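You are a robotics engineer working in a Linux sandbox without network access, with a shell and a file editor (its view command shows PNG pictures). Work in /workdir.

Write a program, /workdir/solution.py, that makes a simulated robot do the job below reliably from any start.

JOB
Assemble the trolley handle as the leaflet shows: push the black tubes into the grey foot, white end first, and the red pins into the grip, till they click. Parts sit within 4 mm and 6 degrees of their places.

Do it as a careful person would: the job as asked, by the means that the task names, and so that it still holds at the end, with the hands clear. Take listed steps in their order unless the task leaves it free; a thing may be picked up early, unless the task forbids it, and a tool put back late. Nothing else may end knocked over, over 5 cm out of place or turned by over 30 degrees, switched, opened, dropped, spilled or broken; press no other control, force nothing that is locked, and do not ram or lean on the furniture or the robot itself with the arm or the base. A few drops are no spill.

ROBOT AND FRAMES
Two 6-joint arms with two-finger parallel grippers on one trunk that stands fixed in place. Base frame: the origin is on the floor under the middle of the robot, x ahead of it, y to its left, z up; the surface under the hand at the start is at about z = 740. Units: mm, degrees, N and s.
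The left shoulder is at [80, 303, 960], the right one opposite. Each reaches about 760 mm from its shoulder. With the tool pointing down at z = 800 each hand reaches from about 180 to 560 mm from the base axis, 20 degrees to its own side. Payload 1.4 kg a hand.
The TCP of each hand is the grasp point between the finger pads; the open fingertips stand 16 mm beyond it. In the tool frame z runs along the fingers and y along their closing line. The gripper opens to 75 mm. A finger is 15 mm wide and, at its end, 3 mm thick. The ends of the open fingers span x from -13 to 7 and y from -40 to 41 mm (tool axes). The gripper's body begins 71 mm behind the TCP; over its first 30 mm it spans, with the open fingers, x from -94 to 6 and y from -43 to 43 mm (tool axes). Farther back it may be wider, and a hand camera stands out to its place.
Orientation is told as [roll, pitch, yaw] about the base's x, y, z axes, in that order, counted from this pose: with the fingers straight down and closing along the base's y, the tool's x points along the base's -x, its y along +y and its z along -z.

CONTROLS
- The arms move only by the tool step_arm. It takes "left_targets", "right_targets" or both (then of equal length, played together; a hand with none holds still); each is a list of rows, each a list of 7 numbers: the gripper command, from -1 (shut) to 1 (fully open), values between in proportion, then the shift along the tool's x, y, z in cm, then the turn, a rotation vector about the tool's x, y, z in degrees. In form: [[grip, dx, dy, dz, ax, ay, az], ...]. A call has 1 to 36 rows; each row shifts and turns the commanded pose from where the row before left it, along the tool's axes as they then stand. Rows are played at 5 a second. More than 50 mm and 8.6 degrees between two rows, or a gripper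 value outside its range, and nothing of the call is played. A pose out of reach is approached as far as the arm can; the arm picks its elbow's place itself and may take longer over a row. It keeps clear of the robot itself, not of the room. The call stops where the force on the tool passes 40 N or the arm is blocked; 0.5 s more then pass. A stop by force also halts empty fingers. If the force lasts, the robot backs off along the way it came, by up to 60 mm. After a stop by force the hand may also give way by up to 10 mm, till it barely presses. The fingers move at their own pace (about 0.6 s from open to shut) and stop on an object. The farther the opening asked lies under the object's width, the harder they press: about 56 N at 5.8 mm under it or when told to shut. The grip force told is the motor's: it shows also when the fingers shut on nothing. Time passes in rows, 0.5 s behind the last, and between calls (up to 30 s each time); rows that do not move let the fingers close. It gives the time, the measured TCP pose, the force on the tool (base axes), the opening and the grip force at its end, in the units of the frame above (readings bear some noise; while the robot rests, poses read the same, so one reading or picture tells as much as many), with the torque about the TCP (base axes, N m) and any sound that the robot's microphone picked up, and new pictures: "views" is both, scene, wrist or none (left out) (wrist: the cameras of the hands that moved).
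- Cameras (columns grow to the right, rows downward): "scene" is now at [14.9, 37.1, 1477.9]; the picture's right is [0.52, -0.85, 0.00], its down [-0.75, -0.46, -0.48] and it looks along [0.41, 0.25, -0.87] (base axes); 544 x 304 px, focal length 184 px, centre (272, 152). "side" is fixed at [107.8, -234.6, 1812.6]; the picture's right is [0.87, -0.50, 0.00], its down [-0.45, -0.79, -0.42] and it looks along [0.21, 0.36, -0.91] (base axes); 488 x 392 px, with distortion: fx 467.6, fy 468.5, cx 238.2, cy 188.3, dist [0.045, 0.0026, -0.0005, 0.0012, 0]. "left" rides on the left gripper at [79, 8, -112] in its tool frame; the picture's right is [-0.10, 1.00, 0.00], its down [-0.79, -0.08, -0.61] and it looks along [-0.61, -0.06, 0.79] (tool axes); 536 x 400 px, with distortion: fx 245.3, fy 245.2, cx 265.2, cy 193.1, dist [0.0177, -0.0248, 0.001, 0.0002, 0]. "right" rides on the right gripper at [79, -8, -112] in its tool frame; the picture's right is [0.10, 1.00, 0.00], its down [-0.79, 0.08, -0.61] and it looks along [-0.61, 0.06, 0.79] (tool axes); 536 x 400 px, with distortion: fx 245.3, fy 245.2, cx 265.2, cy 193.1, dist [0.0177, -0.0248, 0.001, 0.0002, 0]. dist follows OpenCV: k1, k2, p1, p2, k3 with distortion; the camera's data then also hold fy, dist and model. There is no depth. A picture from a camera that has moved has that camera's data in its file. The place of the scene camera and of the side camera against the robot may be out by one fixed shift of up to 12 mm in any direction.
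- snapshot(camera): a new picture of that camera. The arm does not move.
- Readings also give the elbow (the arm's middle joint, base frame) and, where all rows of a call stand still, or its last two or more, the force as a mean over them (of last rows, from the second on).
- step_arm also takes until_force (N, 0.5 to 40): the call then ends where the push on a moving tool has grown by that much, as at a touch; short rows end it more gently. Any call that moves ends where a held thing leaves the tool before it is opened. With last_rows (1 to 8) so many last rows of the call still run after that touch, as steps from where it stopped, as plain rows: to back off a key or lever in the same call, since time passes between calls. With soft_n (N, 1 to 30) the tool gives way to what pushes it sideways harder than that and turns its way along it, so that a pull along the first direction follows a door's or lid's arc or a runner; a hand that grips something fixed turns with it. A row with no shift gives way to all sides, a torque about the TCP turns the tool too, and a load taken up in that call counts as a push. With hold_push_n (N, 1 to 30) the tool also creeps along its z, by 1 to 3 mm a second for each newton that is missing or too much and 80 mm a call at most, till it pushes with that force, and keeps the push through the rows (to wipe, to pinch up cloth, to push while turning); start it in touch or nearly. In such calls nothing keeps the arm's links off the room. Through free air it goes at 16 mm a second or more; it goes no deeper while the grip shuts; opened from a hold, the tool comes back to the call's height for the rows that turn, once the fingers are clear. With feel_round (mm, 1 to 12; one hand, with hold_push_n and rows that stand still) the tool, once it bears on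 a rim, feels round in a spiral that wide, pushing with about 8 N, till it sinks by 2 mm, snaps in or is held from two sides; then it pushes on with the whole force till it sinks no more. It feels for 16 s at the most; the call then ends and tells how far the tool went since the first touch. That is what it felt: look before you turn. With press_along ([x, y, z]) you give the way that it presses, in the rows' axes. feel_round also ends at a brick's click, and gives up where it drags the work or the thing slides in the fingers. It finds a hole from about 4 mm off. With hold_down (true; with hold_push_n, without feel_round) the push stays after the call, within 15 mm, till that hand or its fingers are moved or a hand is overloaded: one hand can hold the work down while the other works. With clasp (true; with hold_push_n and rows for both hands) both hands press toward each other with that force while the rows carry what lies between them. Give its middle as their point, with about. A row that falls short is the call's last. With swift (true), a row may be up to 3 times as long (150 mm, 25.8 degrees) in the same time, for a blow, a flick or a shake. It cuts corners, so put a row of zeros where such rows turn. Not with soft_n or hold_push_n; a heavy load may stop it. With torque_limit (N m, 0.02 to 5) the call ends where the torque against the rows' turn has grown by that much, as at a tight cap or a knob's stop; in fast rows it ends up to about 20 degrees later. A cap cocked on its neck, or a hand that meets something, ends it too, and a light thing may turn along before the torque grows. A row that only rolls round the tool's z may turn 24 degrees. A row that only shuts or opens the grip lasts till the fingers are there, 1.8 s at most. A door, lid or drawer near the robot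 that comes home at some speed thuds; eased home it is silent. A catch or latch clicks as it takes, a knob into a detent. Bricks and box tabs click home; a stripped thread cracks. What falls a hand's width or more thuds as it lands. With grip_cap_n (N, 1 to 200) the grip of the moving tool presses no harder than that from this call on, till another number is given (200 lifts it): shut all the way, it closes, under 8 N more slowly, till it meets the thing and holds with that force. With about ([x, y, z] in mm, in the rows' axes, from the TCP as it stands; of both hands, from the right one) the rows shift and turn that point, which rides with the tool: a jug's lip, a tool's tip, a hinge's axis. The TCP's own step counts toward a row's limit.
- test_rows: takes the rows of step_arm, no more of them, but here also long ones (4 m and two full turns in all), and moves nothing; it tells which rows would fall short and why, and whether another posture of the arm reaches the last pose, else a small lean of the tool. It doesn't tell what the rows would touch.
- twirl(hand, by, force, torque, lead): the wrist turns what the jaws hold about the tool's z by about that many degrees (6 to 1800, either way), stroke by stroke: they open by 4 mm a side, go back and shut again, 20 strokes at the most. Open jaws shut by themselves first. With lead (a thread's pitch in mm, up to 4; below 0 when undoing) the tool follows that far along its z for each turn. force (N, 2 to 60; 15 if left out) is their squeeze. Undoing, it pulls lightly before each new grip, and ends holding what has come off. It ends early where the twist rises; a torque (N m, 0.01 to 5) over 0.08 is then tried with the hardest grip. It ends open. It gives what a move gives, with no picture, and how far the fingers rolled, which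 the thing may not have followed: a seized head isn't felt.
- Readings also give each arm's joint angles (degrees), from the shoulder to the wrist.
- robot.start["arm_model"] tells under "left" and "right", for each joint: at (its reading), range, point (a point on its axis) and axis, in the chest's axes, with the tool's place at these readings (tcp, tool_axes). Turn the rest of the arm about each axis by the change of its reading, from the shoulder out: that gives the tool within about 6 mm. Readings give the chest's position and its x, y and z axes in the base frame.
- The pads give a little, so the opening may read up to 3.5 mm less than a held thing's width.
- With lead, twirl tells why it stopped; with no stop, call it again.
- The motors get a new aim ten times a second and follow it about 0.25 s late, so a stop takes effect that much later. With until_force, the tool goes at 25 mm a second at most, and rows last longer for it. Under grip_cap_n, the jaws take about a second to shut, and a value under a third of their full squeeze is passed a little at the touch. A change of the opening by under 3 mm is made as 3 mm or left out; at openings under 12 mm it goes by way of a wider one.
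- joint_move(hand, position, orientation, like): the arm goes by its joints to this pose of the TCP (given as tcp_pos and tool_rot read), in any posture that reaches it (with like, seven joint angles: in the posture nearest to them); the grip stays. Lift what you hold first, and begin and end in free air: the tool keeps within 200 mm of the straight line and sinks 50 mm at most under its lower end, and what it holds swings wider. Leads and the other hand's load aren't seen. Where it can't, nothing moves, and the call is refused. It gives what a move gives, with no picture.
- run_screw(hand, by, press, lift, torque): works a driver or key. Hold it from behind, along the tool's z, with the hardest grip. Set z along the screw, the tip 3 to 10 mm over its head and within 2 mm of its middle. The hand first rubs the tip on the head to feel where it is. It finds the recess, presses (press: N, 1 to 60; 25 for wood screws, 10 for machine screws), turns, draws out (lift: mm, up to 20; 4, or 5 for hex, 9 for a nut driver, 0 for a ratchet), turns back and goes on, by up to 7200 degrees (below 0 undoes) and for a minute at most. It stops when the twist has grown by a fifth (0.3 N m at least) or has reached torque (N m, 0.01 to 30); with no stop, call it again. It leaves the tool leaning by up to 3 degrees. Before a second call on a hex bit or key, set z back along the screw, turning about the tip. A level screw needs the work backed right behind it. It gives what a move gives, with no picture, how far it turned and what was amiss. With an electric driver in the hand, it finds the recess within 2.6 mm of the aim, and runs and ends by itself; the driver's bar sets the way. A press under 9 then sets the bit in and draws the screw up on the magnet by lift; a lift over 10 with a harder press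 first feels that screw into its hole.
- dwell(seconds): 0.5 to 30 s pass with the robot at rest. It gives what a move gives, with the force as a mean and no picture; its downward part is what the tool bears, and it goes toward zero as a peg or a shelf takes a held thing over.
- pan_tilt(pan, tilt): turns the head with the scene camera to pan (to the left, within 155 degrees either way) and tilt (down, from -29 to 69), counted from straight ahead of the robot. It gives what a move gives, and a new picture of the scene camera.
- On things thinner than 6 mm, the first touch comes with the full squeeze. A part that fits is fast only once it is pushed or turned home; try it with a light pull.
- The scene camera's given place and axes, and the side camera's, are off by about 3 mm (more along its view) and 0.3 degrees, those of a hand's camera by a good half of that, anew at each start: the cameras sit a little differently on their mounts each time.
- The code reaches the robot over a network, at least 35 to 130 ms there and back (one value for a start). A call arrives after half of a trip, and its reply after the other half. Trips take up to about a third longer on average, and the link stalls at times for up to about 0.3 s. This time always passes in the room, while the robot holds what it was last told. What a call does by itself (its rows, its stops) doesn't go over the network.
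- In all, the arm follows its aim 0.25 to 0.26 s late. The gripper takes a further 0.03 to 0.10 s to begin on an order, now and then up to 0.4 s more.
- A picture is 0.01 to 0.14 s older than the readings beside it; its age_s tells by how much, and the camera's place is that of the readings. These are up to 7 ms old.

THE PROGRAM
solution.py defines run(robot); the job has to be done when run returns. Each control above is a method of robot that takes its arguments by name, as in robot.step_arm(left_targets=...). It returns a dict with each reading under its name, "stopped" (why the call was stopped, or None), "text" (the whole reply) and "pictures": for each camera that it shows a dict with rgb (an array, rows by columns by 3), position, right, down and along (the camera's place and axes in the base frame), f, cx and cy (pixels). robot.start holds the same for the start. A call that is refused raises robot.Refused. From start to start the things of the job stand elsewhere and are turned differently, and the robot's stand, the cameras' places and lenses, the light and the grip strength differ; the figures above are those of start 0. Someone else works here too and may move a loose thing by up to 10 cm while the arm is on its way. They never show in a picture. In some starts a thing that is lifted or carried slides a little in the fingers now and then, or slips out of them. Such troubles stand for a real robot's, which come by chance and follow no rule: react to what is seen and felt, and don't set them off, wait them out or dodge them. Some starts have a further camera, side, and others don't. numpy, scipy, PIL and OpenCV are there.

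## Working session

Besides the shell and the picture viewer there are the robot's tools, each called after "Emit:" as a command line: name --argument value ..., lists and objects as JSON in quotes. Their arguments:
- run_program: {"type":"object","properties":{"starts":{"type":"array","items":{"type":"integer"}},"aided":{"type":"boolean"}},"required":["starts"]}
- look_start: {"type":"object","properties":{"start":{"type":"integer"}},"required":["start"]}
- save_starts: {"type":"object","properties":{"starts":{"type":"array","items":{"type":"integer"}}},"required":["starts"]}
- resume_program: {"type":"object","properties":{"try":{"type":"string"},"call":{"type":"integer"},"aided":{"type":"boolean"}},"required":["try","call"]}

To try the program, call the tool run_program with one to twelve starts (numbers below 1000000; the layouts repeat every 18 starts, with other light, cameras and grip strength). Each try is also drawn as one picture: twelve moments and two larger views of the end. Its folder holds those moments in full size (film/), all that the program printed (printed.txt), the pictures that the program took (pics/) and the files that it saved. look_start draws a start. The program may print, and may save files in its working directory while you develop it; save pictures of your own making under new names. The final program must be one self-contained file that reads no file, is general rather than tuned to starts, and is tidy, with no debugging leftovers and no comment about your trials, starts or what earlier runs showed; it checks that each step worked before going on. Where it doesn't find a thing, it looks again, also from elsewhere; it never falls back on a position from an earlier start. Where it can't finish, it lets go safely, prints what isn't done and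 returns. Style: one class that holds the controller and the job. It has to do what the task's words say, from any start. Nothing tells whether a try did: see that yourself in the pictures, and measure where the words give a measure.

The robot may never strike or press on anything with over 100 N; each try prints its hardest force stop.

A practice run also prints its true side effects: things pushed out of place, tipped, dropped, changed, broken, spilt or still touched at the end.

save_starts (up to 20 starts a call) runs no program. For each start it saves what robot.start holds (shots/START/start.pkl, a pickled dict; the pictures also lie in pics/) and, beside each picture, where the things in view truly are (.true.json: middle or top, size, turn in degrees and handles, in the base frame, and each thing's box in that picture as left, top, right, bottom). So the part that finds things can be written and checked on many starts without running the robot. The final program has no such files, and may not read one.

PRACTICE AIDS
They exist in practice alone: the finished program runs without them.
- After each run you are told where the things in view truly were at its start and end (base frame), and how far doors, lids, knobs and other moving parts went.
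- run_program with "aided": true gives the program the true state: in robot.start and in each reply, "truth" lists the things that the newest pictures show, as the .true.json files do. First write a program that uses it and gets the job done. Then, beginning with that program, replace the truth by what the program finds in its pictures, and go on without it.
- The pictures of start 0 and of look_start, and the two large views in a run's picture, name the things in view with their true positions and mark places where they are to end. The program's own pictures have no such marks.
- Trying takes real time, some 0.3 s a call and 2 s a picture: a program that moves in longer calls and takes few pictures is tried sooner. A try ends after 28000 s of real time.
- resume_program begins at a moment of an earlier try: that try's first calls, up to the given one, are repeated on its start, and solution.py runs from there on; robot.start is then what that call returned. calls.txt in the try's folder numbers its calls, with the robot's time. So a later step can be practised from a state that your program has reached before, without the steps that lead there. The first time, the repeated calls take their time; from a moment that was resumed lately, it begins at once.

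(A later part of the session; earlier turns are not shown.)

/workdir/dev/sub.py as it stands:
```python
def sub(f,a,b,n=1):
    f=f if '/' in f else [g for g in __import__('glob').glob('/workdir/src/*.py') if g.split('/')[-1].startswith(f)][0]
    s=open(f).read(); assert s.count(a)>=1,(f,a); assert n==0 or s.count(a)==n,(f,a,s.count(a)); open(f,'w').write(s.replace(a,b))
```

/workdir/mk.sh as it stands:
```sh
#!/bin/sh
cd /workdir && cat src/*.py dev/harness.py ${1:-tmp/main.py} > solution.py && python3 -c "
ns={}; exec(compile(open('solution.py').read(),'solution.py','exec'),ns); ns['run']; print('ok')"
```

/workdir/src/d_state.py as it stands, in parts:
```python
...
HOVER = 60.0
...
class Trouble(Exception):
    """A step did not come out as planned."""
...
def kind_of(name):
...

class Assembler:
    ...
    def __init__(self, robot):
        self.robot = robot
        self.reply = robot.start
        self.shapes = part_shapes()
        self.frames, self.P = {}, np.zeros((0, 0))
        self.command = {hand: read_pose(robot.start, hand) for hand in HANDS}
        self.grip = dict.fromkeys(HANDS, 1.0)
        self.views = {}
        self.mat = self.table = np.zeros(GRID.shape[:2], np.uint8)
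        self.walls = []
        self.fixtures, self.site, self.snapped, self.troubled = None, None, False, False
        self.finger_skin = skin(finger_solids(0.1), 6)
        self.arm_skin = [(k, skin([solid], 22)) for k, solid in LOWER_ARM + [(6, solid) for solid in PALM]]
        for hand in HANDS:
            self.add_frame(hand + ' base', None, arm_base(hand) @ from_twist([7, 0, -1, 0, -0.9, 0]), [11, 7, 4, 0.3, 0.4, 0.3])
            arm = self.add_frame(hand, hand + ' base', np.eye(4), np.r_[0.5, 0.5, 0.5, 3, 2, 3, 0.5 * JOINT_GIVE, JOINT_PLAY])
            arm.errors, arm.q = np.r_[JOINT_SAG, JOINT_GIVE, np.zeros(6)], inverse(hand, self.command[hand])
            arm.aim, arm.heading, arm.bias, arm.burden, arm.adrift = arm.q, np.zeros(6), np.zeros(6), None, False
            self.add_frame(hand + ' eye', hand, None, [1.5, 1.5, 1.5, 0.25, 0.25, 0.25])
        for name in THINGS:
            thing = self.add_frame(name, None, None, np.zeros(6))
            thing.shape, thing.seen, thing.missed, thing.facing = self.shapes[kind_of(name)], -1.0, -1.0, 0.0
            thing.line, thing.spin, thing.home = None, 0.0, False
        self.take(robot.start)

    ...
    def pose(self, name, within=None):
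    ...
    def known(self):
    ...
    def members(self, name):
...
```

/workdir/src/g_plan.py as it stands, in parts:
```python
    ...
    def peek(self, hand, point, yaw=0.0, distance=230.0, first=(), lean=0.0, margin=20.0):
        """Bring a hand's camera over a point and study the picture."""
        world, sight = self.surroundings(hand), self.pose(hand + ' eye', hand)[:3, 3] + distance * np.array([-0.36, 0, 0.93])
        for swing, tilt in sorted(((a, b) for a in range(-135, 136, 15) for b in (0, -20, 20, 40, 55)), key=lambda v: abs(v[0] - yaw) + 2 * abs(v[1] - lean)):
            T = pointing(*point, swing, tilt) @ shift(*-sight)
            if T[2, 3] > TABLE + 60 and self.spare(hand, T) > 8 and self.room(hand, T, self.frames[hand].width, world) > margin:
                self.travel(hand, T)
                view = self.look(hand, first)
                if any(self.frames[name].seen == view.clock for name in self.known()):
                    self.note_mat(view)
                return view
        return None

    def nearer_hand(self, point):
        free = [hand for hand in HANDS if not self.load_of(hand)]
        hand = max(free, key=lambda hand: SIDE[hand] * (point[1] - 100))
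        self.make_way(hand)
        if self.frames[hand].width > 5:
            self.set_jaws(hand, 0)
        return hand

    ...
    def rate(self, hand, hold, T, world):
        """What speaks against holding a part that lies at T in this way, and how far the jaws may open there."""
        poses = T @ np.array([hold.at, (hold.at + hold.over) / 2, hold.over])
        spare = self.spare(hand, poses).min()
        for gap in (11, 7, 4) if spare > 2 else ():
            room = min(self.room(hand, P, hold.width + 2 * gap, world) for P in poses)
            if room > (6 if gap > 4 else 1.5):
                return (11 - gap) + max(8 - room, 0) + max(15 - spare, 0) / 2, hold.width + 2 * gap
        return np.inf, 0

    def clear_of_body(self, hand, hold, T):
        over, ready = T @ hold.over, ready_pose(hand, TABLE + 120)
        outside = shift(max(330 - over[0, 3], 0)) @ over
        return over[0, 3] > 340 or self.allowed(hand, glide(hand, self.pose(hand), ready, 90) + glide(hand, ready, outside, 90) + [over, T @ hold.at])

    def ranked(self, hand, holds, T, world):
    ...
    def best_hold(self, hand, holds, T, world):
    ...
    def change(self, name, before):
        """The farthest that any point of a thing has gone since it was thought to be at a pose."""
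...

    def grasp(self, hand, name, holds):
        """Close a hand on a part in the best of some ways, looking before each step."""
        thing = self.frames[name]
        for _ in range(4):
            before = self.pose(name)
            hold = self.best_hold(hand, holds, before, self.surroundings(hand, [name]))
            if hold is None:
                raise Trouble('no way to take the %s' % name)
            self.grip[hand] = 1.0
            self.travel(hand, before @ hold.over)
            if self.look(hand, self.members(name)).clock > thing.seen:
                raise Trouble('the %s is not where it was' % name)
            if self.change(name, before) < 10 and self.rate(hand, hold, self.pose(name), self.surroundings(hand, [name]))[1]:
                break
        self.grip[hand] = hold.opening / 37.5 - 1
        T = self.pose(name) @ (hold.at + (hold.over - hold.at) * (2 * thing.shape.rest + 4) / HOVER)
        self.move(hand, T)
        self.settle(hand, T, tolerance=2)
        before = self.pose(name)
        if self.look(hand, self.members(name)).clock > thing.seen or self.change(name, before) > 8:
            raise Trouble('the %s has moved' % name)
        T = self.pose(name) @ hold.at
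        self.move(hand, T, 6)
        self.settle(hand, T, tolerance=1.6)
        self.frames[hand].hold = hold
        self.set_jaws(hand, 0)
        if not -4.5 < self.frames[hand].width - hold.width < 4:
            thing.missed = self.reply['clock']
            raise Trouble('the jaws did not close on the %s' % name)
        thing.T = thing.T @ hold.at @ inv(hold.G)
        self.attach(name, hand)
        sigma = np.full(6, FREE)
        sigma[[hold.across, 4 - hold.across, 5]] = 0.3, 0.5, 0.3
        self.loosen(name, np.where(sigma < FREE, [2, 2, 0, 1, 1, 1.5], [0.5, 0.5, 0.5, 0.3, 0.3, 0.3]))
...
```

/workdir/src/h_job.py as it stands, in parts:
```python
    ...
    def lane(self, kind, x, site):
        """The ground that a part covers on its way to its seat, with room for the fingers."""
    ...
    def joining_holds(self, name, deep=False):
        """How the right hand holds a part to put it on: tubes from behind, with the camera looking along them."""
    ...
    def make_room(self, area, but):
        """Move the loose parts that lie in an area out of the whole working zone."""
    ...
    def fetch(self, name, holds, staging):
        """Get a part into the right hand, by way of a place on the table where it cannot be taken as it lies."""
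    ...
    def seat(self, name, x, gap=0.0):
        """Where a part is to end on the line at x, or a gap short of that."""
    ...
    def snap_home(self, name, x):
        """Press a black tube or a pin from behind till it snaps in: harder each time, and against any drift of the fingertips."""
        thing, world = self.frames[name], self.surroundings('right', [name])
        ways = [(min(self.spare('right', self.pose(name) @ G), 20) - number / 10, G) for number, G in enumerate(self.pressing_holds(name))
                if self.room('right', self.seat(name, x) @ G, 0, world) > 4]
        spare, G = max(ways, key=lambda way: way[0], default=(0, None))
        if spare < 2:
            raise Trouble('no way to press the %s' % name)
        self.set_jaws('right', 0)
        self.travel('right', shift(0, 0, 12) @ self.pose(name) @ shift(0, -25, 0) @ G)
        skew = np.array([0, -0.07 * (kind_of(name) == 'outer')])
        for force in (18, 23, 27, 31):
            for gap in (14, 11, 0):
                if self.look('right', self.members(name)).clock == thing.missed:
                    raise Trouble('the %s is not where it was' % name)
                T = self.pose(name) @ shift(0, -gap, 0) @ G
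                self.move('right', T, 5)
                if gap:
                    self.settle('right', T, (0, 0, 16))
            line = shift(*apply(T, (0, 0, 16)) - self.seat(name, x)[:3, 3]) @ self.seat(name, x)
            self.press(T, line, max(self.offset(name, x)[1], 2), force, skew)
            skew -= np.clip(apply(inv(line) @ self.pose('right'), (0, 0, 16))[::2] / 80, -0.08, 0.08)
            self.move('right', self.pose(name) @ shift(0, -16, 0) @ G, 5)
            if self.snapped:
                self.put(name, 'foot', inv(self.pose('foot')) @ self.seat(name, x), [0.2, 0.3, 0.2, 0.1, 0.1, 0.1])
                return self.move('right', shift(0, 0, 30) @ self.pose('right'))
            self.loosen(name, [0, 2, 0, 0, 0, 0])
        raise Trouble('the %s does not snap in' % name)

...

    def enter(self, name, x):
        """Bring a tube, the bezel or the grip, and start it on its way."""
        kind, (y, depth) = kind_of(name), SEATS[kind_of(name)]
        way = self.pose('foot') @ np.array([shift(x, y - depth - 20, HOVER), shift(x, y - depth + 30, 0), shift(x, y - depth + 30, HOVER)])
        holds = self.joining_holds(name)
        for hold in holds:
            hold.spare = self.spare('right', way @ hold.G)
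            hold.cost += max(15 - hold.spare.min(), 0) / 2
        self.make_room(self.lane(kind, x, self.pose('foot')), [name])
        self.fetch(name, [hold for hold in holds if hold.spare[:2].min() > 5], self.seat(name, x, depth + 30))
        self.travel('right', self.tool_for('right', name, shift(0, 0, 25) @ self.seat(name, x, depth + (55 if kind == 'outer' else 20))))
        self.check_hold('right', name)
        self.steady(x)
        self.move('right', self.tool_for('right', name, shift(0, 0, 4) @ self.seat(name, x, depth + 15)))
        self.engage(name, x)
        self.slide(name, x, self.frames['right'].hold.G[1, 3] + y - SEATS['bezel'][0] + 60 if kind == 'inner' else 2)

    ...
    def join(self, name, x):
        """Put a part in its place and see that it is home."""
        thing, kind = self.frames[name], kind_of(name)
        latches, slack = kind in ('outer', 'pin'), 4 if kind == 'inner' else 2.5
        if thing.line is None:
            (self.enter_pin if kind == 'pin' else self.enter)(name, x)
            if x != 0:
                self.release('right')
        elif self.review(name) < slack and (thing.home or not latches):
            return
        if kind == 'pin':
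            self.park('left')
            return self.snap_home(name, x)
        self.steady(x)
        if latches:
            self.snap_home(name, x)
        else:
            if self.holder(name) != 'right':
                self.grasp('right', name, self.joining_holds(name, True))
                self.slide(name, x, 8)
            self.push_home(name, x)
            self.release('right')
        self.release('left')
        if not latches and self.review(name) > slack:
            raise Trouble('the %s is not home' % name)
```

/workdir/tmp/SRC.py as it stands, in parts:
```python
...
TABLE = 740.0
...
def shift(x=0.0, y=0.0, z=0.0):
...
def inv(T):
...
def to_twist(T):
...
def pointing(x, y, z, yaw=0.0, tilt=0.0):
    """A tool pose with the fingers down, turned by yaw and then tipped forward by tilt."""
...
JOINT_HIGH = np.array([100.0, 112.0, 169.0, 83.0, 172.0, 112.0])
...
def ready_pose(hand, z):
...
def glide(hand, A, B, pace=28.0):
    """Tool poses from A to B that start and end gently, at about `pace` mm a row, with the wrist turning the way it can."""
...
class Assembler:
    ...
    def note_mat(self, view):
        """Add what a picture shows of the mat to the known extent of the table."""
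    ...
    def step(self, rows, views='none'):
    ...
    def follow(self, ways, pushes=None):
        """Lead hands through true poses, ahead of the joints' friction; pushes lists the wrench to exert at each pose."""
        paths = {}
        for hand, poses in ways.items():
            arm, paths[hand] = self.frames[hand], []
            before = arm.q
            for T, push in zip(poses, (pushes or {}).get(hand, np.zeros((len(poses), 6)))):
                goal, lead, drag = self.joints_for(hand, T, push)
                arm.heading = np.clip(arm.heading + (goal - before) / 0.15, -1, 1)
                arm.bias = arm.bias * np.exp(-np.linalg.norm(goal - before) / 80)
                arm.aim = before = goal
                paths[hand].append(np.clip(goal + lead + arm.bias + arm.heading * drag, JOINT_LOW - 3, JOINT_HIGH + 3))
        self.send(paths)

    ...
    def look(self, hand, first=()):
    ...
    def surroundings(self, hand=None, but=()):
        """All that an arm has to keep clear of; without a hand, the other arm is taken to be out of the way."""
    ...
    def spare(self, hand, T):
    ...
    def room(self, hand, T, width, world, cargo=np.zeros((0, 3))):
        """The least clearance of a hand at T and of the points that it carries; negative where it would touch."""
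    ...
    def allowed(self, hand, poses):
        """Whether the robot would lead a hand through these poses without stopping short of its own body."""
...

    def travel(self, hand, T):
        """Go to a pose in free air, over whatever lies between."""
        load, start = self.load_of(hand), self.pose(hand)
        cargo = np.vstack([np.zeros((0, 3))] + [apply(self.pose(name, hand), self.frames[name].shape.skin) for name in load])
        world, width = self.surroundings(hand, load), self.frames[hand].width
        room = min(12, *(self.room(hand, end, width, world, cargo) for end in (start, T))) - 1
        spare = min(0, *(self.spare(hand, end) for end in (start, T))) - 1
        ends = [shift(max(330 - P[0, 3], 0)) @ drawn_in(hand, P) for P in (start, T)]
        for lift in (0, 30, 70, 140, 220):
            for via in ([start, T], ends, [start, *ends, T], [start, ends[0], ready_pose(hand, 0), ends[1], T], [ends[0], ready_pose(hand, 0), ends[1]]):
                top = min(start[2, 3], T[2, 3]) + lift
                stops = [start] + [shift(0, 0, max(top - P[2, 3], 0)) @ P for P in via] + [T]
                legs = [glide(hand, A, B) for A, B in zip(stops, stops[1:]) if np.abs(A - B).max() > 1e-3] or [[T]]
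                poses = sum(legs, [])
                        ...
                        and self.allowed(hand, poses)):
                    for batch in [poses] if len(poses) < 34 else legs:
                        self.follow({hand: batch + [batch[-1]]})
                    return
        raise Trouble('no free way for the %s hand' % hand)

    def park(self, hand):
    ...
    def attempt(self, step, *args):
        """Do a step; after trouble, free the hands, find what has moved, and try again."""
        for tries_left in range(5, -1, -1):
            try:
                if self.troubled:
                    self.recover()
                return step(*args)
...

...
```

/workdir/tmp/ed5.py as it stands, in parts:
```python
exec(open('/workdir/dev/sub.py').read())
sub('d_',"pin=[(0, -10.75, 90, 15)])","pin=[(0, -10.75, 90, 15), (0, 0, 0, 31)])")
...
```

```bash
cd /workdir && cat > tmp/ed6.py <<'E'
exec(open('/workdir/dev/sub.py').read())
sub('g_',"""        over, ready = T @ hold.over, ready_pose(hand, TABLE + 120)
        outside = shift(max(330 - over[0, 3], 0)) @ over
        return over[0, 3] > 340 or self.allowed(hand, glide(hand, self.pose(hand), ready, 90) + glide(hand, ready, outside, 90) + [over, T @ hold.at])
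""","""        \"\"\"Whether the robot lets a hand come down to a hold near its own trunk, with something to spare.\"\"\"
        over, ready = T @ hold.over, ready_pose(hand, TABLE + 120)
        outside = shift(max(330 - over[0, 3], 0)) @ over
        down = [shift(-6) @ T @ (hold.over + share * (hold.at - hold.over)) for share in (0, 0.25, 0.5, 0.75, 1)]
        return over[0, 3] > 340 or self.allowed(hand, glide(hand, self.pose(hand), ready, 90) + glide(hand, ready, outside, 90) + down)
""")
sub('g_',"""        spare = self.spare(hand, poses).min()
        for gap in (11, 7, 4) if spare > 2 else ():""","""        spare = self.spare(hand, poses).min()
        mishaps = sum(np.abs(to_twist(inv(P) @ poses[0])).max() < 12 for P in self.failed_grasps)
        for gap in (11, 7, 4) if spare > 2 and mishaps < 2 else ():""")
sub('g_',"+ max(15 - spare, 0) / 2, hold.width","+ max(15 - spare, 0) / 2 + 7 * mishaps, hold.width")
s=open('/workdir/src/g_plan.py').read()
i,j=s.index("    def grasp(self"),s.index("        self.grip[hand] = hold.opening / 37.5 - 1")
s=s[:i]+'''    def grasp(self, hand, name, holds):
        """Close a hand on a part in the best of some ways, looking before each step. A way that fails is shunned."""
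        for _ in range(4):
            before = self.pose(name)
            hold = self.best_hold(hand, holds, before, self.surroundings(hand, [name]))
            if hold is None:
                break
            try:
                if self.come_over(hand, name, hold):
                    return self.close_on(hand, name, hold)
            except Trouble:
                self.failed_grasps.append(before @ hold.at)
                raise
        raise Trouble('no way to take the %s' % name)

    def come_over(self, hand, name, hold):
        """Open a hand over a part, and tell whether the hold still suits it as it is seen from there."""
        before, self.grip[hand] = self.pose(name), 1.0
        self.travel(hand, before @ hold.over)
        if self.look(hand, self.members(name)).clock > self.frames[name].seen:
            raise Trouble('the %s is not where it was' % name)
        return self.change(name, before) < 10 and self.rate(hand, hold, self.pose(name), self.surroundings(hand, [name]))[1] > 0

    def close_on(self, hand, name, hold):
        thing = self.frames[name]
'''+s[j:]
open('/workdir/src/g_plan.py','w').write(s)
sub('d_',"        self.walls = []\n","        self.walls, self.failed_grasps = [], []\n")
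sub('i_',"        for tries_left in range(5, -1, -1):\n","        self.failed_grasps = []\n        for tries_left in range(7, -1, -1):\n")
# travel: planning apart from moving
sub('f_','''    def travel(self, hand, T):
        """Go to a pose in free air, over whatever lies between."""''','''    def way_to(self, hand, T):
        """Legs of tool poses that lead to T over whatever lies between, or none.\"\"\"''')
sub('f_',"""                    for batch in [poses] if len(poses) < 34 else legs:
                        self.follow({hand: batch + [batch[-1]]})
                    return
        raise Trouble('no free way for the %s hand' % hand)
""","""                    return [poses] if len(poses) < 34 else legs
        return []

    def travel(self, hand, T, way=None):
        way = way or self.way_to(hand, T)
        if not way:
            raise Trouble('no free way for the %s hand' % hand)
        for leg in way:
            self.follow({hand: leg + [leg[-1]]})
""")
s=open('/workdir/src/g_plan.py').read()
i,j=s.index("        for swing, tilt in sorted(((a, b)"),s.index("    def nearer_hand")
s=s[:i]+'''        angles = sorted(product(range(-135, 136, 15), (0, -20, 20, 40, 55)), key=lambda v: abs(v[0] - yaw) + 2 * abs(v[1] - lean))
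        poses = (pointing(*point, swing, tilt) @ shift(*-sight) for swing, tilt in angles)
        free = (T for T in poses if T[2, 3] > TABLE + 60 and self.spare(hand, T) > 8 and self.room(hand, T, self.frames[hand].width, world) > margin)
        for T in islice(free, 4):
            way = self.way_to(hand, T)
            if way:
                self.travel(hand, T, way)
                view = self.look(hand, first)
                if any(self.frames[name].seen == view.clock for name in self.known()):
                    self.note_mat(view)
                return view
        return None

'''+s[j:]
open('/workdir/src/g_plan.py','w').write(s)
sub('f_',"JOINT_LOW - 3, JOINT_HIGH + 3","JOINT_LOW - (3, 3, 0, 3, 3, 3), JOINT_HIGH + 3")
# holds that reach the whole way
sub('h_',"""        holds = self.joining_holds(name)
        for hold in holds:
            hold.spare = self.spare('right', way @ hold.G)
            hold.cost += max(15 - hold.spare.min(), 0) / 2
        self.make_room(self.lane(kind, x, self.pose('foot')), [name])
        self.fetch(name, [hold for hold in holds if hold.spare[:2].min() > 5], self.seat(name, x, depth + 30))
""","""        self.make_room(self.lane(kind, x, self.pose('foot')), [name])
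        self.fetch(name, self.reaching(name, x, depth + 20, depth - 30), self.seat(name, x, depth + 30))
""")
sub('h_',"""        way = self.pose('foot') @ np.array([shift(x, y - depth - 20, HOVER), shift(x, y - depth + 30, 0), shift(x, y - depth + 30, HOVER)])
""","")
sub('h_',"self.grasp('right', name, self.joining_holds(name, True))","self.grasp('right', name, self.reaching(name, x, 0, 0, True))")
sub('h_',"""    def enter(self, name, x):""","""    def reaching(self, name, x, start, end, deep=False):
        \"\"\"The holds with which the right hand can lead a part from one gap to another, at a cost where they barely can.\"\"\"
        way = np.array([shift(0, 0, up) @ self.seat(name, x, gap) for gap, up in ((start, HOVER * (not deep)), (end, 0), (end, HOVER))])
        holds = self.joining_holds(name, deep)
        for hold in holds:
            hold.spare = self.spare('right', way @ hold.G)
            hold.cost += max(20 - hold.spare.min(), 0) / 2
        return [hold for hold in holds if hold.spare[:2].min() > 3]

    def enter(self, name, x):""")
sub('h_',"for force in (18, 23, 27, 31):","for force in (18, 23, 27, 31) if kind_of(name) == 'outer' else (13, 18, 24, 30):")
E
python3 tmp/ed6.py && ./mk.sh
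```

```text
ok
```

Emit:
run_program --starts '[0,7,10,11,12,13,14,15,16]' --aided true

```text
start 0: the program ran to its end; ended at 1136 s after 727 calls; force stops 1, the hardest at 40 N; side effects: none; picture: runs/033_start0/film.png
truly, at the start (base frame, mm): handle foot middle [447.0, 342.0, 753.0], turned -30.0 degrees; guide bezel middle [420.0, 470.0, 753.0], turned -15.0 degrees; inner tube middle [224.0, -28.0, 747.0], turned 4.0 degrees; inner tube middle [300.0, -51.0, 747.0], turned -4.0 degrees; hand grip middle [427.0, 50.0, 753.0], turned 79.0 degrees; outer tube middle [232.0, 252.0, 749.0], turned -1.0 degrees; outer tube middle [289.0, 264.0, 749.0], turned 4.0 degrees; lock pin middle [417.0, -194.0, 748.0], turned -60.0 degrees; lock pin middle [506.0, -32.0, 748.0], turned -4.0 degrees; pin block middle [278.0, -315.0, 750.0], turned -90.0 degrees
truly, at the end (base frame, mm): handle foot middle [421.0, 208.0, 753.0], turned 5.0 degrees; guide bezel middle [441.0, -9.0, 753.0], turned 6.0 degrees; inner tube middle [498.0, 78.0, 753.0], turned 5.0 degrees; inner tube middle [369.0, 66.0, 753.0], turned 5.0 degrees; hand grip middle [447.0, -73.0, 753.0], turned -85.0 degrees; outer tube middle [495.0, 107.0, 753.0], turned 5.0 degrees; outer tube middle [366.0, 96.0, 753.0], turned 5.0 degrees; lock pin middle [509.0, -42.0, 759.0], turned 132.0 degrees; lock pin middle [380.0, -54.0, 760.0], turned -90.0 degrees; pin block middle [278.0, -315.0, 750.0], turned -90.0 degrees
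Trouble: out of reach
Trouble: out of reach
Trouble: out of reach
Trouble: stopped in row 6 (right hand): the force on the tool passed its limit at 40 N (the readings are from after the stop); the commanded pose is now the measured one
Trouble: out of reach
DONE

start 7: the program ran to its end; ended at 875 s after 896 calls; force stops 0; side effects: none; picture: runs/033_start7/film.png
truly, at the start (base frame, mm): handle foot middle [381.0, 379.0, 753.0], turned 36.0 degrees; guide bezel middle [419.0, 513.0, 753.0], turned -26.0 degrees; inner tube middle [182.0, -19.0, 747.0], turned 10.0 degrees; inner tube middle [250.0, -33.0, 747.0], turned -3.0 degrees; hand grip middle [372.0, 79.0, 753.0], turned -71.0 degrees; outer tube middle [196.0, 387.0, 749.0], turned -1.0 degrees; outer tube middle [252.0, 335.0, 749.0], turned 4.0 degrees; lock pin middle [498.0, -97.0, 748.0], turned 102.0 degrees; lock pin middle [498.0, 63.0, 748.0], turned 4.0 degrees; pin block middle [228.0, -265.0, 750.0], turned -90.0 degrees
truly, at the end (base frame, mm): handle foot middle [381.0, 379.0, 753.0], turned 36.0 degrees; guide bezel middle [419.0, 513.0, 753.0], turned -26.0 degrees; inner tube middle [182.0, -19.0, 747.0], turned 10.0 degrees; inner tube middle [250.0, -33.0, 747.0], turned -3.0 degrees; hand grip middle [372.0, 79.0, 753.0], turned -71.0 degrees; outer tube middle [196.0, 387.0, 749.0], turned -1.0 degrees; outer tube middle [252.0, 335.0, 749.0], turned 4.0 degrees; lock pin middle [498.0, -97.0, 748.0], turned 102.0 degrees; lock pin middle [498.0, 63.0, 748.0], turned 4.0 degrees; tape measure middle [740.0, -400.0, 773.0], turned -65.0 degrees; pin block middle [228.0, -265.0, 750.0], turned -90.0 degrees
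Trouble: out of reach
Trouble: cannot find inner 2
Trouble: cannot find inner 2
Trouble: cannot find inner 2
Trouble: cannot find inner 2
Trouble: cannot find inner 2
Trouble: cannot find inner 2
Trouble: cannot find inner 2
EXC Trouble('cannot find inner 2') drive:1935 > body:1967 > attempt:1831 > recover:1844 > search:1258

start 10: the program ran to its end; ended at 286 s after 193 calls; force stops 0; side effects: none; picture: runs/033_start10/film.png
truly, at the start (base frame, mm): handle foot middle [379.0, 319.0, 753.0], turned 10.0 degrees; guide bezel middle [391.0, 522.0, 753.0], turned 19.0 degrees; inner tube middle [304.0, 19.0, 747.0], turned -5.0 degrees; inner tube middle [176.0, -14.0, 747.0], turned 2.0 degrees; hand grip middle [437.0, -21.0, 753.0], turned 20.0 degrees; outer tube middle [183.0, 254.0, 749.0], turned -9.0 degrees; outer tube middle [255.0, 330.0, 749.0], turned 3.0 degrees; lock pin middle [459.0, -223.0, 748.0], turned -142.0 degrees; lock pin middle [233.0, -139.0, 748.0], turned -55.0 degrees; pin block middle [228.0, -265.0, 750.0], turned -90.0 degrees; leaflet middle [657.0, 147.0, 873.0], turned -79.0 degrees
truly, at the end (base frame, mm): handle foot middle [379.0, 319.0, 753.0], turned 10.0 degrees; guide bezel middle [391.0, 522.0, 753.0], turned 19.0 degrees; inner tube middle [304.0, 19.0, 747.0], turned -5.0 degrees; inner tube middle [176.0, -14.0, 747.0], turned 2.0 degrees; hand grip middle [437.0, -21.0, 753.0], turned 20.0 degrees; outer tube middle [183.0, 254.0, 749.0], turned -9.0 degrees; outer tube middle [255.0, 330.0, 749.0], turned 3.0 degrees; lock pin middle [459.0, -223.0, 748.0], turned -142.0 degrees; lock pin middle [233.0, -139.0, 748.0], turned -55.0 degrees; pin block middle [228.0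, -265.0, 750.0], turned -90.0 degrees
Trouble: out of reach
Trouble: out of reach
Trouble: out of reach
Trouble: out of reach
Trouble: cannot find outer 2, inner 2
Trouble: out of reach
Trouble: out of reach
Trouble: out of reach
EXC Trouble('out of reach') drive:1935 > body:1967 > attempt:1831 > recover:1844 > search:1251 > peek:1211 > travel:1181 > follow:1098 > send:1056 > step:1076

start 11: the program ran to its end; ended at 1140 s after 697 calls; force stops 0; side effects: none; picture: runs/033_start11/film.png
truly, at the start (base frame, mm): handle foot middle [480.0, 286.0, 753.0], turned -21.0 degrees; guide bezel middle [498.0, 415.0, 753.0], turned -8.0 degrees; inner tube middle [284.0, -107.0, 747.0], turned -2.0 degrees; inner tube middle [441.0, -185.0, 747.0], turned 5.0 degrees; hand grip middle [585.0, -374.0, 753.0], turned 165.0 degrees; outer tube middle [290.0, 286.0, 749.0], turned -3.0 degrees; outer tube middle [357.0, 157.0, 749.0], turned 3.0 degrees; lock pin middle [498.0, -172.0, 748.0], turned -130.0 degrees; lock pin middle [559.0, -87.0, 748.0], turned -68.0 degrees; pin block middle [328.0, -365.0, 750.0], turned -90.0 degrees
truly, at the end (base frame, mm): handle foot middle [419.0, 216.0, 753.0], turned 0.0 degrees; guide bezel middle [421.0, -4.0, 753.0], turned 0.0 degrees; inner tube middle [355.0, 79.0, 753.0], turned 1.0 degrees; inner tube middle [485.0, 80.0, 753.0], turned 1.0 degrees; hand grip middle [422.0, -66.0, 753.0], turned -90.0 degrees; outer tube middle [355.0, 109.0, 753.0], turned 0.0 degrees; outer tube middle [485.0, 110.0, 753.0], turned 0.0 degrees; lock pin middle [357.0, -41.0, 760.0], turned -59.0 degrees; lock pin middle [487.0, -41.0, 760.0], turned -86.0 degrees; pin block middle [328.0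, -365.0, 750.0], turned -90.0 degrees
DONE

start 12: the program ran to its end; ended at 1250 s after 775 calls; force stops 0; side effects: none; picture: runs/033_start12/film.png
truly, at the start (base frame, mm): handle foot middle [475.0, 341.0, 753.0], turned -6.0 degrees; guide bezel middle [573.0, 470.0, 753.0], turned -15.0 degrees; inner tube middle [298.0, -54.0, 747.0], turned 5.0 degrees; inner tube middle [444.0, -158.0, 747.0], turned -3.0 degrees; hand grip middle [608.0, -330.0, 753.0], turned 163.0 degrees; outer tube middle [310.0, 319.0, 749.0], turned -1.0 degrees; outer tube middle [446.0, 169.0, 749.0], turned -29.0 degrees; lock pin middle [306.0, -382.0, 748.0], turned 142.0 degrees; lock pin middle [545.0, -159.0, 748.0], turned 100.0 degrees; pin block middle [328.0, -315.0, 750.0], turned -90.0 degrees; leaflet middle [689.0, 46.0, 873.0], turned -94.0 degrees
truly, at the end (base frame, mm): handle foot middle [444.0, 264.0, 753.0], turned -4.0 degrees; guide bezel middle [428.0, 46.0, 753.0], turned -5.0 degrees; inner tube middle [369.0, 132.0, 753.0], turned -4.0 degrees; inner tube middle [499.0, 122.0, 753.0], turned -4.0 degrees; hand grip middle [424.0, -18.0, 753.0], turned -94.0 degrees; outer tube middle [371.0, 162.0, 753.0], turned -4.0 degrees; outer tube middle [501.0, 152.0, 753.0], turned -4.0 degrees; lock pin middle [361.0, 12.0, 760.0], turned 123.0 degrees; lock pin middle [490.0, 2.0, 760.0], turned -55.0 degrees; pin block middle [328.0, -315.0, 750.0], turned -90.0 degrees
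DONE

start 13: the program ran to its end; ended at 1185 s after 777 calls; force stops 0; side effects: none; picture: runs/033_start13/film.png
truly, at the start (base frame, mm): handle foot middle [510.0, 347.0, 753.0], turned 33.0 degrees; guide bezel middle [508.0, 532.0, 753.0], turned -24.0 degrees; inner tube middle [284.0, -30.0, 747.0], turned 3.0 degrees; inner tube middle [351.0, -61.0, 747.0], turned -9.0 degrees; hand grip middle [547.0, -85.0, 753.0], turned -79.0 degrees; outer tube middle [277.0, 335.0, 749.0], turned -1.0 degrees; outer tube middle [356.0, 329.0, 749.0], turned -15.0 degrees; lock pin middle [443.0, 8.0, 748.0], turned 64.0 degrees; lock pin middle [450.0, -252.0, 748.0], turned 175.0 degrees; pin block middle [328.0, -265.0, 750.0], turned -90.0 degrees
truly, at the end (base frame, mm): handle foot middle [413.0, 316.0, 753.0], turned -4.0 degrees; guide bezel middle [399.0, 98.0, 753.0], turned -4.0 degrees; inner tube middle [340.0, 184.0, 753.0], turned -4.0 degrees; inner tube middle [469.0, 175.0, 753.0], turned -4.0 degrees; hand grip middle [394.0, 34.0, 753.0], turned -94.0 degrees; outer tube middle [341.0, 214.0, 753.0], turned -4.0 degrees; outer tube middle [471.0, 205.0, 753.0], turned -4.0 degrees; lock pin middle [331.0, 64.0, 759.0], turned -70.0 degrees; lock pin middle [461.0, 55.0, 760.0], turned -68.0 degrees; pin block middle [328.0, -265.0, 750.0], turned -90.0 degrees
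Trouble: stopped in row 7 (right hand): the held thing left the tool; the commanded pose is now the measured one
DONE

start 14: the program ran to its end; ended at 1133 s after 715 calls; force stops 1, the hardest at 40 N; side effects: none; picture: runs/033_start14/film.png
truly, at the start (base frame, mm): handle foot middle [520.0, 373.0, 753.0], turned -30.0 degrees; guide bezel middle [594.0, 512.0, 753.0], turned 17.0 degrees; inner tube middle [291.0, -79.0, 747.0], turned 8.0 degrees; inner tube middle [417.0, 75.0, 747.0], turned -18.0 degrees; hand grip middle [602.0, -192.0, 753.0], turned -165.0 degrees; outer tube middle [280.0, 290.0, 749.0], turned -1.0 degrees; outer tube middle [354.0, 354.0, 749.0], turned -7.0 degrees; lock pin middle [397.0, -339.0, 748.0], turned 176.0 degrees; lock pin middle [526.0, 3.0, 748.0], turned -109.0 degrees; pin block middle [328.0, -265.0, 750.0], turned -90.0 degrees
truly, at the end (base frame, mm): handle foot middle [418.0, 321.0, 753.0], turned -3.0 degrees; guide bezel middle [404.0, 103.0, 753.0], turned -3.0 degrees; inner tube middle [345.0, 187.0, 753.0], turned -3.0 degrees; inner tube middle [474.0, 180.0, 753.0], turned -3.0 degrees; hand grip middle [401.0, 38.0, 753.0], turned -94.0 degrees; outer tube middle [346.0, 217.0, 753.0], turned -3.0 degrees; outer tube middle [476.0, 210.0, 753.0], turned -3.0 degrees; lock pin middle [338.0, 67.0, 759.0], turned -97.0 degrees; lock pin middle [467.0, 59.0, 759.0], turned -64.0 degrees; pin block middle [328.0, -265.0, 750.0], turned -90.0 degrees
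Trouble: no way to stand the pin 1 in its hole
Trouble: stopped in row 6 (right hand): the force on the tool passed its limit at 40 N (the readings are from after the stop); the commanded pose is now the measured one
DONE

start 15: the program ran to its end; ended at 539 s after 372 calls; force stops 0; side effects: th foot is still touched; picture: runs/033_start15/film.png
truly, at the start (base frame, mm): handle foot middle [428.0, 387.0, 753.0], turned -32.0 degrees; guide bezel middle [426.0, 530.0, 753.0], turned 2.0 degrees; inner tube middle [256.0, 17.0, 747.0], turned -5.0 degrees; inner tube middle [313.0, -43.0, 747.0], turned -1.0 degrees; hand grip middle [416.0, 110.0, 753.0], turned 21.0 degrees; outer tube middle [253.0, 312.0, 749.0], turned -3.0 degrees; outer tube middle [306.0, 340.0, 749.0], turned 3.0 degrees; lock pin middle [362.0, -189.0, 748.0], turned -67.0 degrees; lock pin middle [418.0, -309.0, 748.0], turned 136.0 degrees; pin block middle [278.0, -265.0, 750.0], turned -90.0 degrees; leaflet middle [673.0, 33.0, 873.0], turned -77.0 degrees
truly, at the end (base frame, mm): handle foot middle [426.0, 166.0, 753.0], turned 10.0 degrees; guide bezel middle [426.0, 530.0, 753.0], turned 2.0 degrees; inner tube middle [256.0, 17.0, 747.0], turned -5.0 degrees; inner tube middle [313.0, -43.0, 747.0], turned -1.0 degrees; hand grip middle [462.0, -441.0, 753.0], turned -80.0 degrees; outer tube middle [381.0, 49.0, 753.0], turned 10.0 degrees; outer tube middle [510.0, 69.0, 751.0], turned 11.0 degrees; lock pin middle [362.0, -189.0, 748.0], turned -67.0 degrees; lock pin middle [418.0, -309.0, 748.0], turned 136.0 degrees; leaflet middle [673.0, 33.0, 873.0], turned -77.0 degrees; pin block middle [278.0, -265.0, 750.0], turned -90.0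 degrees
Trouble: out of reach
Trouble: out of reach
Trouble: stopped in row 7 (right hand): the held thing left the tool; the commanded pose is now the measured one
Trouble: no way to press the outer 1
Trouble: no way to press the outer 1
Trouble: no way to press the outer 1
Trouble: no way to press the outer 1
Trouble: no way to press the outer 1
Trouble: no way to press the outer 1
Trouble: no way to press the outer 1
EXC Trouble('no way to press the outer 1') drive:1935 > body:1971 > attempt:1832 > fit_next:1851 > join:1812 > snap_home:1710

start 16: the program ran to its end; ended at 1114 s after 698 calls; force stops 0; side effects: none; picture: runs/033_start16/film.png
truly, at the start (base frame, mm): handle foot middle [507.0, 241.0, 753.0], turned -3.0 degrees; guide bezel middle [445.0, 373.0, 753.0], turned 6.0 degrees; inner tube middle [286.0, -189.0, 747.0], turned 7.0 degrees; inner tube middle [347.0, -222.0, 747.0], turned 3.0 degrees; hand grip middle [490.0, -270.0, 753.0], turned 89.0 degrees; outer tube middle [288.0, 226.0, 749.0], turned -13.0 degrees; outer tube middle [391.0, 78.0, 749.0], turned -13.0 degrees; lock pin middle [687.0, -375.0, 748.0], turned 64.0 degrees; lock pin middle [271.0, -487.0, 748.0], turned -128.0 degrees; pin block middle [328.0, -415.0, 750.0], turned -90.0 degrees; leaflet middle [751.0, 72.0, 873.0], turned -99.0 degrees
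truly, at the end (base frame, mm): handle foot middle [445.0, 213.0, 753.0], turned 5.0 degrees; guide bezel middle [462.0, -5.0, 753.0], turned 5.0 degrees; inner tube middle [391.0, 71.0, 753.0], turned 5.0 degrees; inner tube middle [520.0, 81.0, 753.0], turned 5.0 degrees; hand grip middle [467.0, -69.0, 753.0], turned -85.0 degrees; outer tube middle [388.0, 101.0, 753.0], turned 5.0 degrees; outer tube middle [518.0, 111.0, 753.0], turned 5.0 degrees; lock pin middle [530.0, -38.0, 759.0], turned 113.0 degrees; lock pin middle [401.0, -49.0, 760.0], turned -69.0 degrees; pin block middle [328.0, -415.0, 750.0], turned -90.0 degrees
Trouble: the outer 2 is not where it was
DONE
```

```bash
cd /workdir && ls && wc -l src/*.py && cat mk.sh sm.sh nt.sh && ./sm.sh 033
```

```text
dev
mk.sh
nt.sh
pics
runs
shots
sm.sh
solution.py
src
start0
tmp
   178 src/a_geo.py
   167 src/b_shapes.py
   288 src/c_vision.py
   197 src/d_state.py
   191 src/e_see.py
   169 src/f_move.py
   308 src/g_plan.py
   323 src/h_job.py
    56 src/i_run.py
  1877 total
#!/bin/sh
cd /workdir && cat src/*.py dev/harness.py ${1:-tmp/main.py} > solution.py && python3 -c "
ns={}; exec(compile(open('solution.py').read(),'solution.py','exec'),ns); ns['run']; print('ok')"
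#!/bin/sh
# summary of a run: checkpoints with call numbers, presses, troubles
for d in /workdir/runs/$1*; do echo "$(basename $d): $(grep -E '^CK|^PRINT|SNAP|^review' $d/notes.txt | sed -E 's/^CK (\S+) call ([0-9]+).*/\1@\2/; s/^PRINT (Trouble: )?(.*)/<\2>/; s/^press \[[0-9]+\] ([0-9]+).*/snap\1/; s/^review (\S\S)\S*( [12])? /r\1/' | cut -c1-150 | tr '\n' ' ')"; done
#!/bin/sh
d=$(ls -d /workdir/runs/${1:-[0-9]}* | tail -1); echo $d; grep -v '^ *\(~\|\^\)' $d/notes.txt | tail -${2:-60} | cut -c1-${3:-260}
033_start0: survey@39 foot@59 snap18 0outer@147 snap23 1outer@238 rbe1.0 2bezel@315 rin1.0 3inner@397 <out of reach> <out of reach> <out of reach> rin0.5 4inner@476 rgr-1.1 5grip@521 <stopped in row 6 (right hand): the force on the tool passed its limit at 40 N (the readings are from after the stop); the commanded pose is now the m rpi-0.1 snap13 6pin@599 <out of reach> snap18 7pin@713 rbe-0.4 rgr-1.1 rpi-0.2 rpi-0.3 inspect@725 <DONE> end@727 
033_start10: <out of reach> <out of reach> <out of reach> <out of reach> <cannot find outer 2, inner 2> <out of reach> <out of reach> <out of reach> <EXC Trouble('out of reach') drive:1935 > body:1967 > attempt:1831 > recover:1844 > search:1251 > peek:1211 > travel:1181 > follow:1098 > send:1056 >  end@193 
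033_start11: survey@37 foot@75 snap23 0outer@156 snap18 1outer@263 rbe0.3 2bezel@349 rin0.8 3inner@409 rin0.5 4inner@491 rgr-0.9 5grip@542 snap18 6pin@628 snap13 7pin@683 rbe1.2 rgr-1.0 rpi-0.7 rpi-0.9 inspect@695 <DONE> end@697 
033_start12: survey@37 foot@75 snap31 0outer@163 snap27 1outer@292 rbe1.1 2bezel@354 rin0.6 3inner@412 rin0.1 4inner@482 rgr-1.1 5grip@528 snap18 6pin@624 snap18 7pin@761 rbe-0.1 rgr-1.3 rpi-0.5 rpi-0.2 inspect@773 <DONE> end@775 
033_start13: survey@39 foot@80 snap18 0outer@227 <stopped in row 7 (right hand): the held thing left the tool; the commanded pose is now the measured one> snap23 1outer@351 rbe1.0 2bezel@438 rin0.5 3inner@502 rin0.5 4inner@584 rgr-0.5 5grip@630 snap13 6pin@709 snap13 7pin@763 rbe0.8 rgr-0.8 rpi-0.6 rpi1.4 inspect@775 <DONE> end@777 
033_start14: survey@39 foot@78 snap23 0outer@154 snap18 1outer@251 rbe0.6 2bezel@324 rin0.7 3inner@393 rin0.6 4inner@460 rgr1.0 5grip@511 snap18 6pin@591 <no way to stand the pin 1 in its hole> <stopped in row 6 (right hand): the force on the tool passed its limit at 40 N (the readings are from after the stop); the commanded pose is now the m rpi6.6 snap13 7pin@701 rbe0.6 rgr-0.0 rpi-1.4 rpi-0.1 inspect@713 <DONE> end@715 
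033_start15: survey@39 foot@81 <out of reach> <out of reach> snap23 0outer@168 <stopped in row 7 (right hand): the held thing left the tool; the commanded pose is now the measured one> <no way to press the outer 1> rou1.2 <no way to press the outer 1> rou2.6 <no way to press the outer 1> rou2.5 <no way to press the outer 1> rou2.9 <no way to press the outer 1> rou3.0 <no way to press the outer 1> rou3.2 <no way to press the outer 1> <EXC Trouble('no way to press the outer 1') drive:1935 > body:1971 > attempt:1832 > fit_next:1851 > join:1812 > snap_home:1710> end@372 
033_start16: survey@39 foot@79 snap18 0outer@135 <the outer 2 is not where it was> snap23 1outer@238 rbe0.6 2bezel@302 rin1.2 3inner@390 rin1.0 4inner@455 rgr-0.4 5grip@501 snap13 6pin@566 snap18 7pin@684 rbe0.3 rgr-0.8 rpi-0.4 rpi-0.2 inspect@696 <DONE> end@698 
033_start7: <out of reach> <cannot find inner 2> <cannot find inner 2> <cannot find inner 2> <cannot find inner 2> <cannot find inner 2> <cannot find inner 2> <cannot find inner 2> <EXC Trouble('cannot find inner 2') drive:1935 > body:1967 > attempt:1831 > recover:1844 > search:1258> end@896 
```

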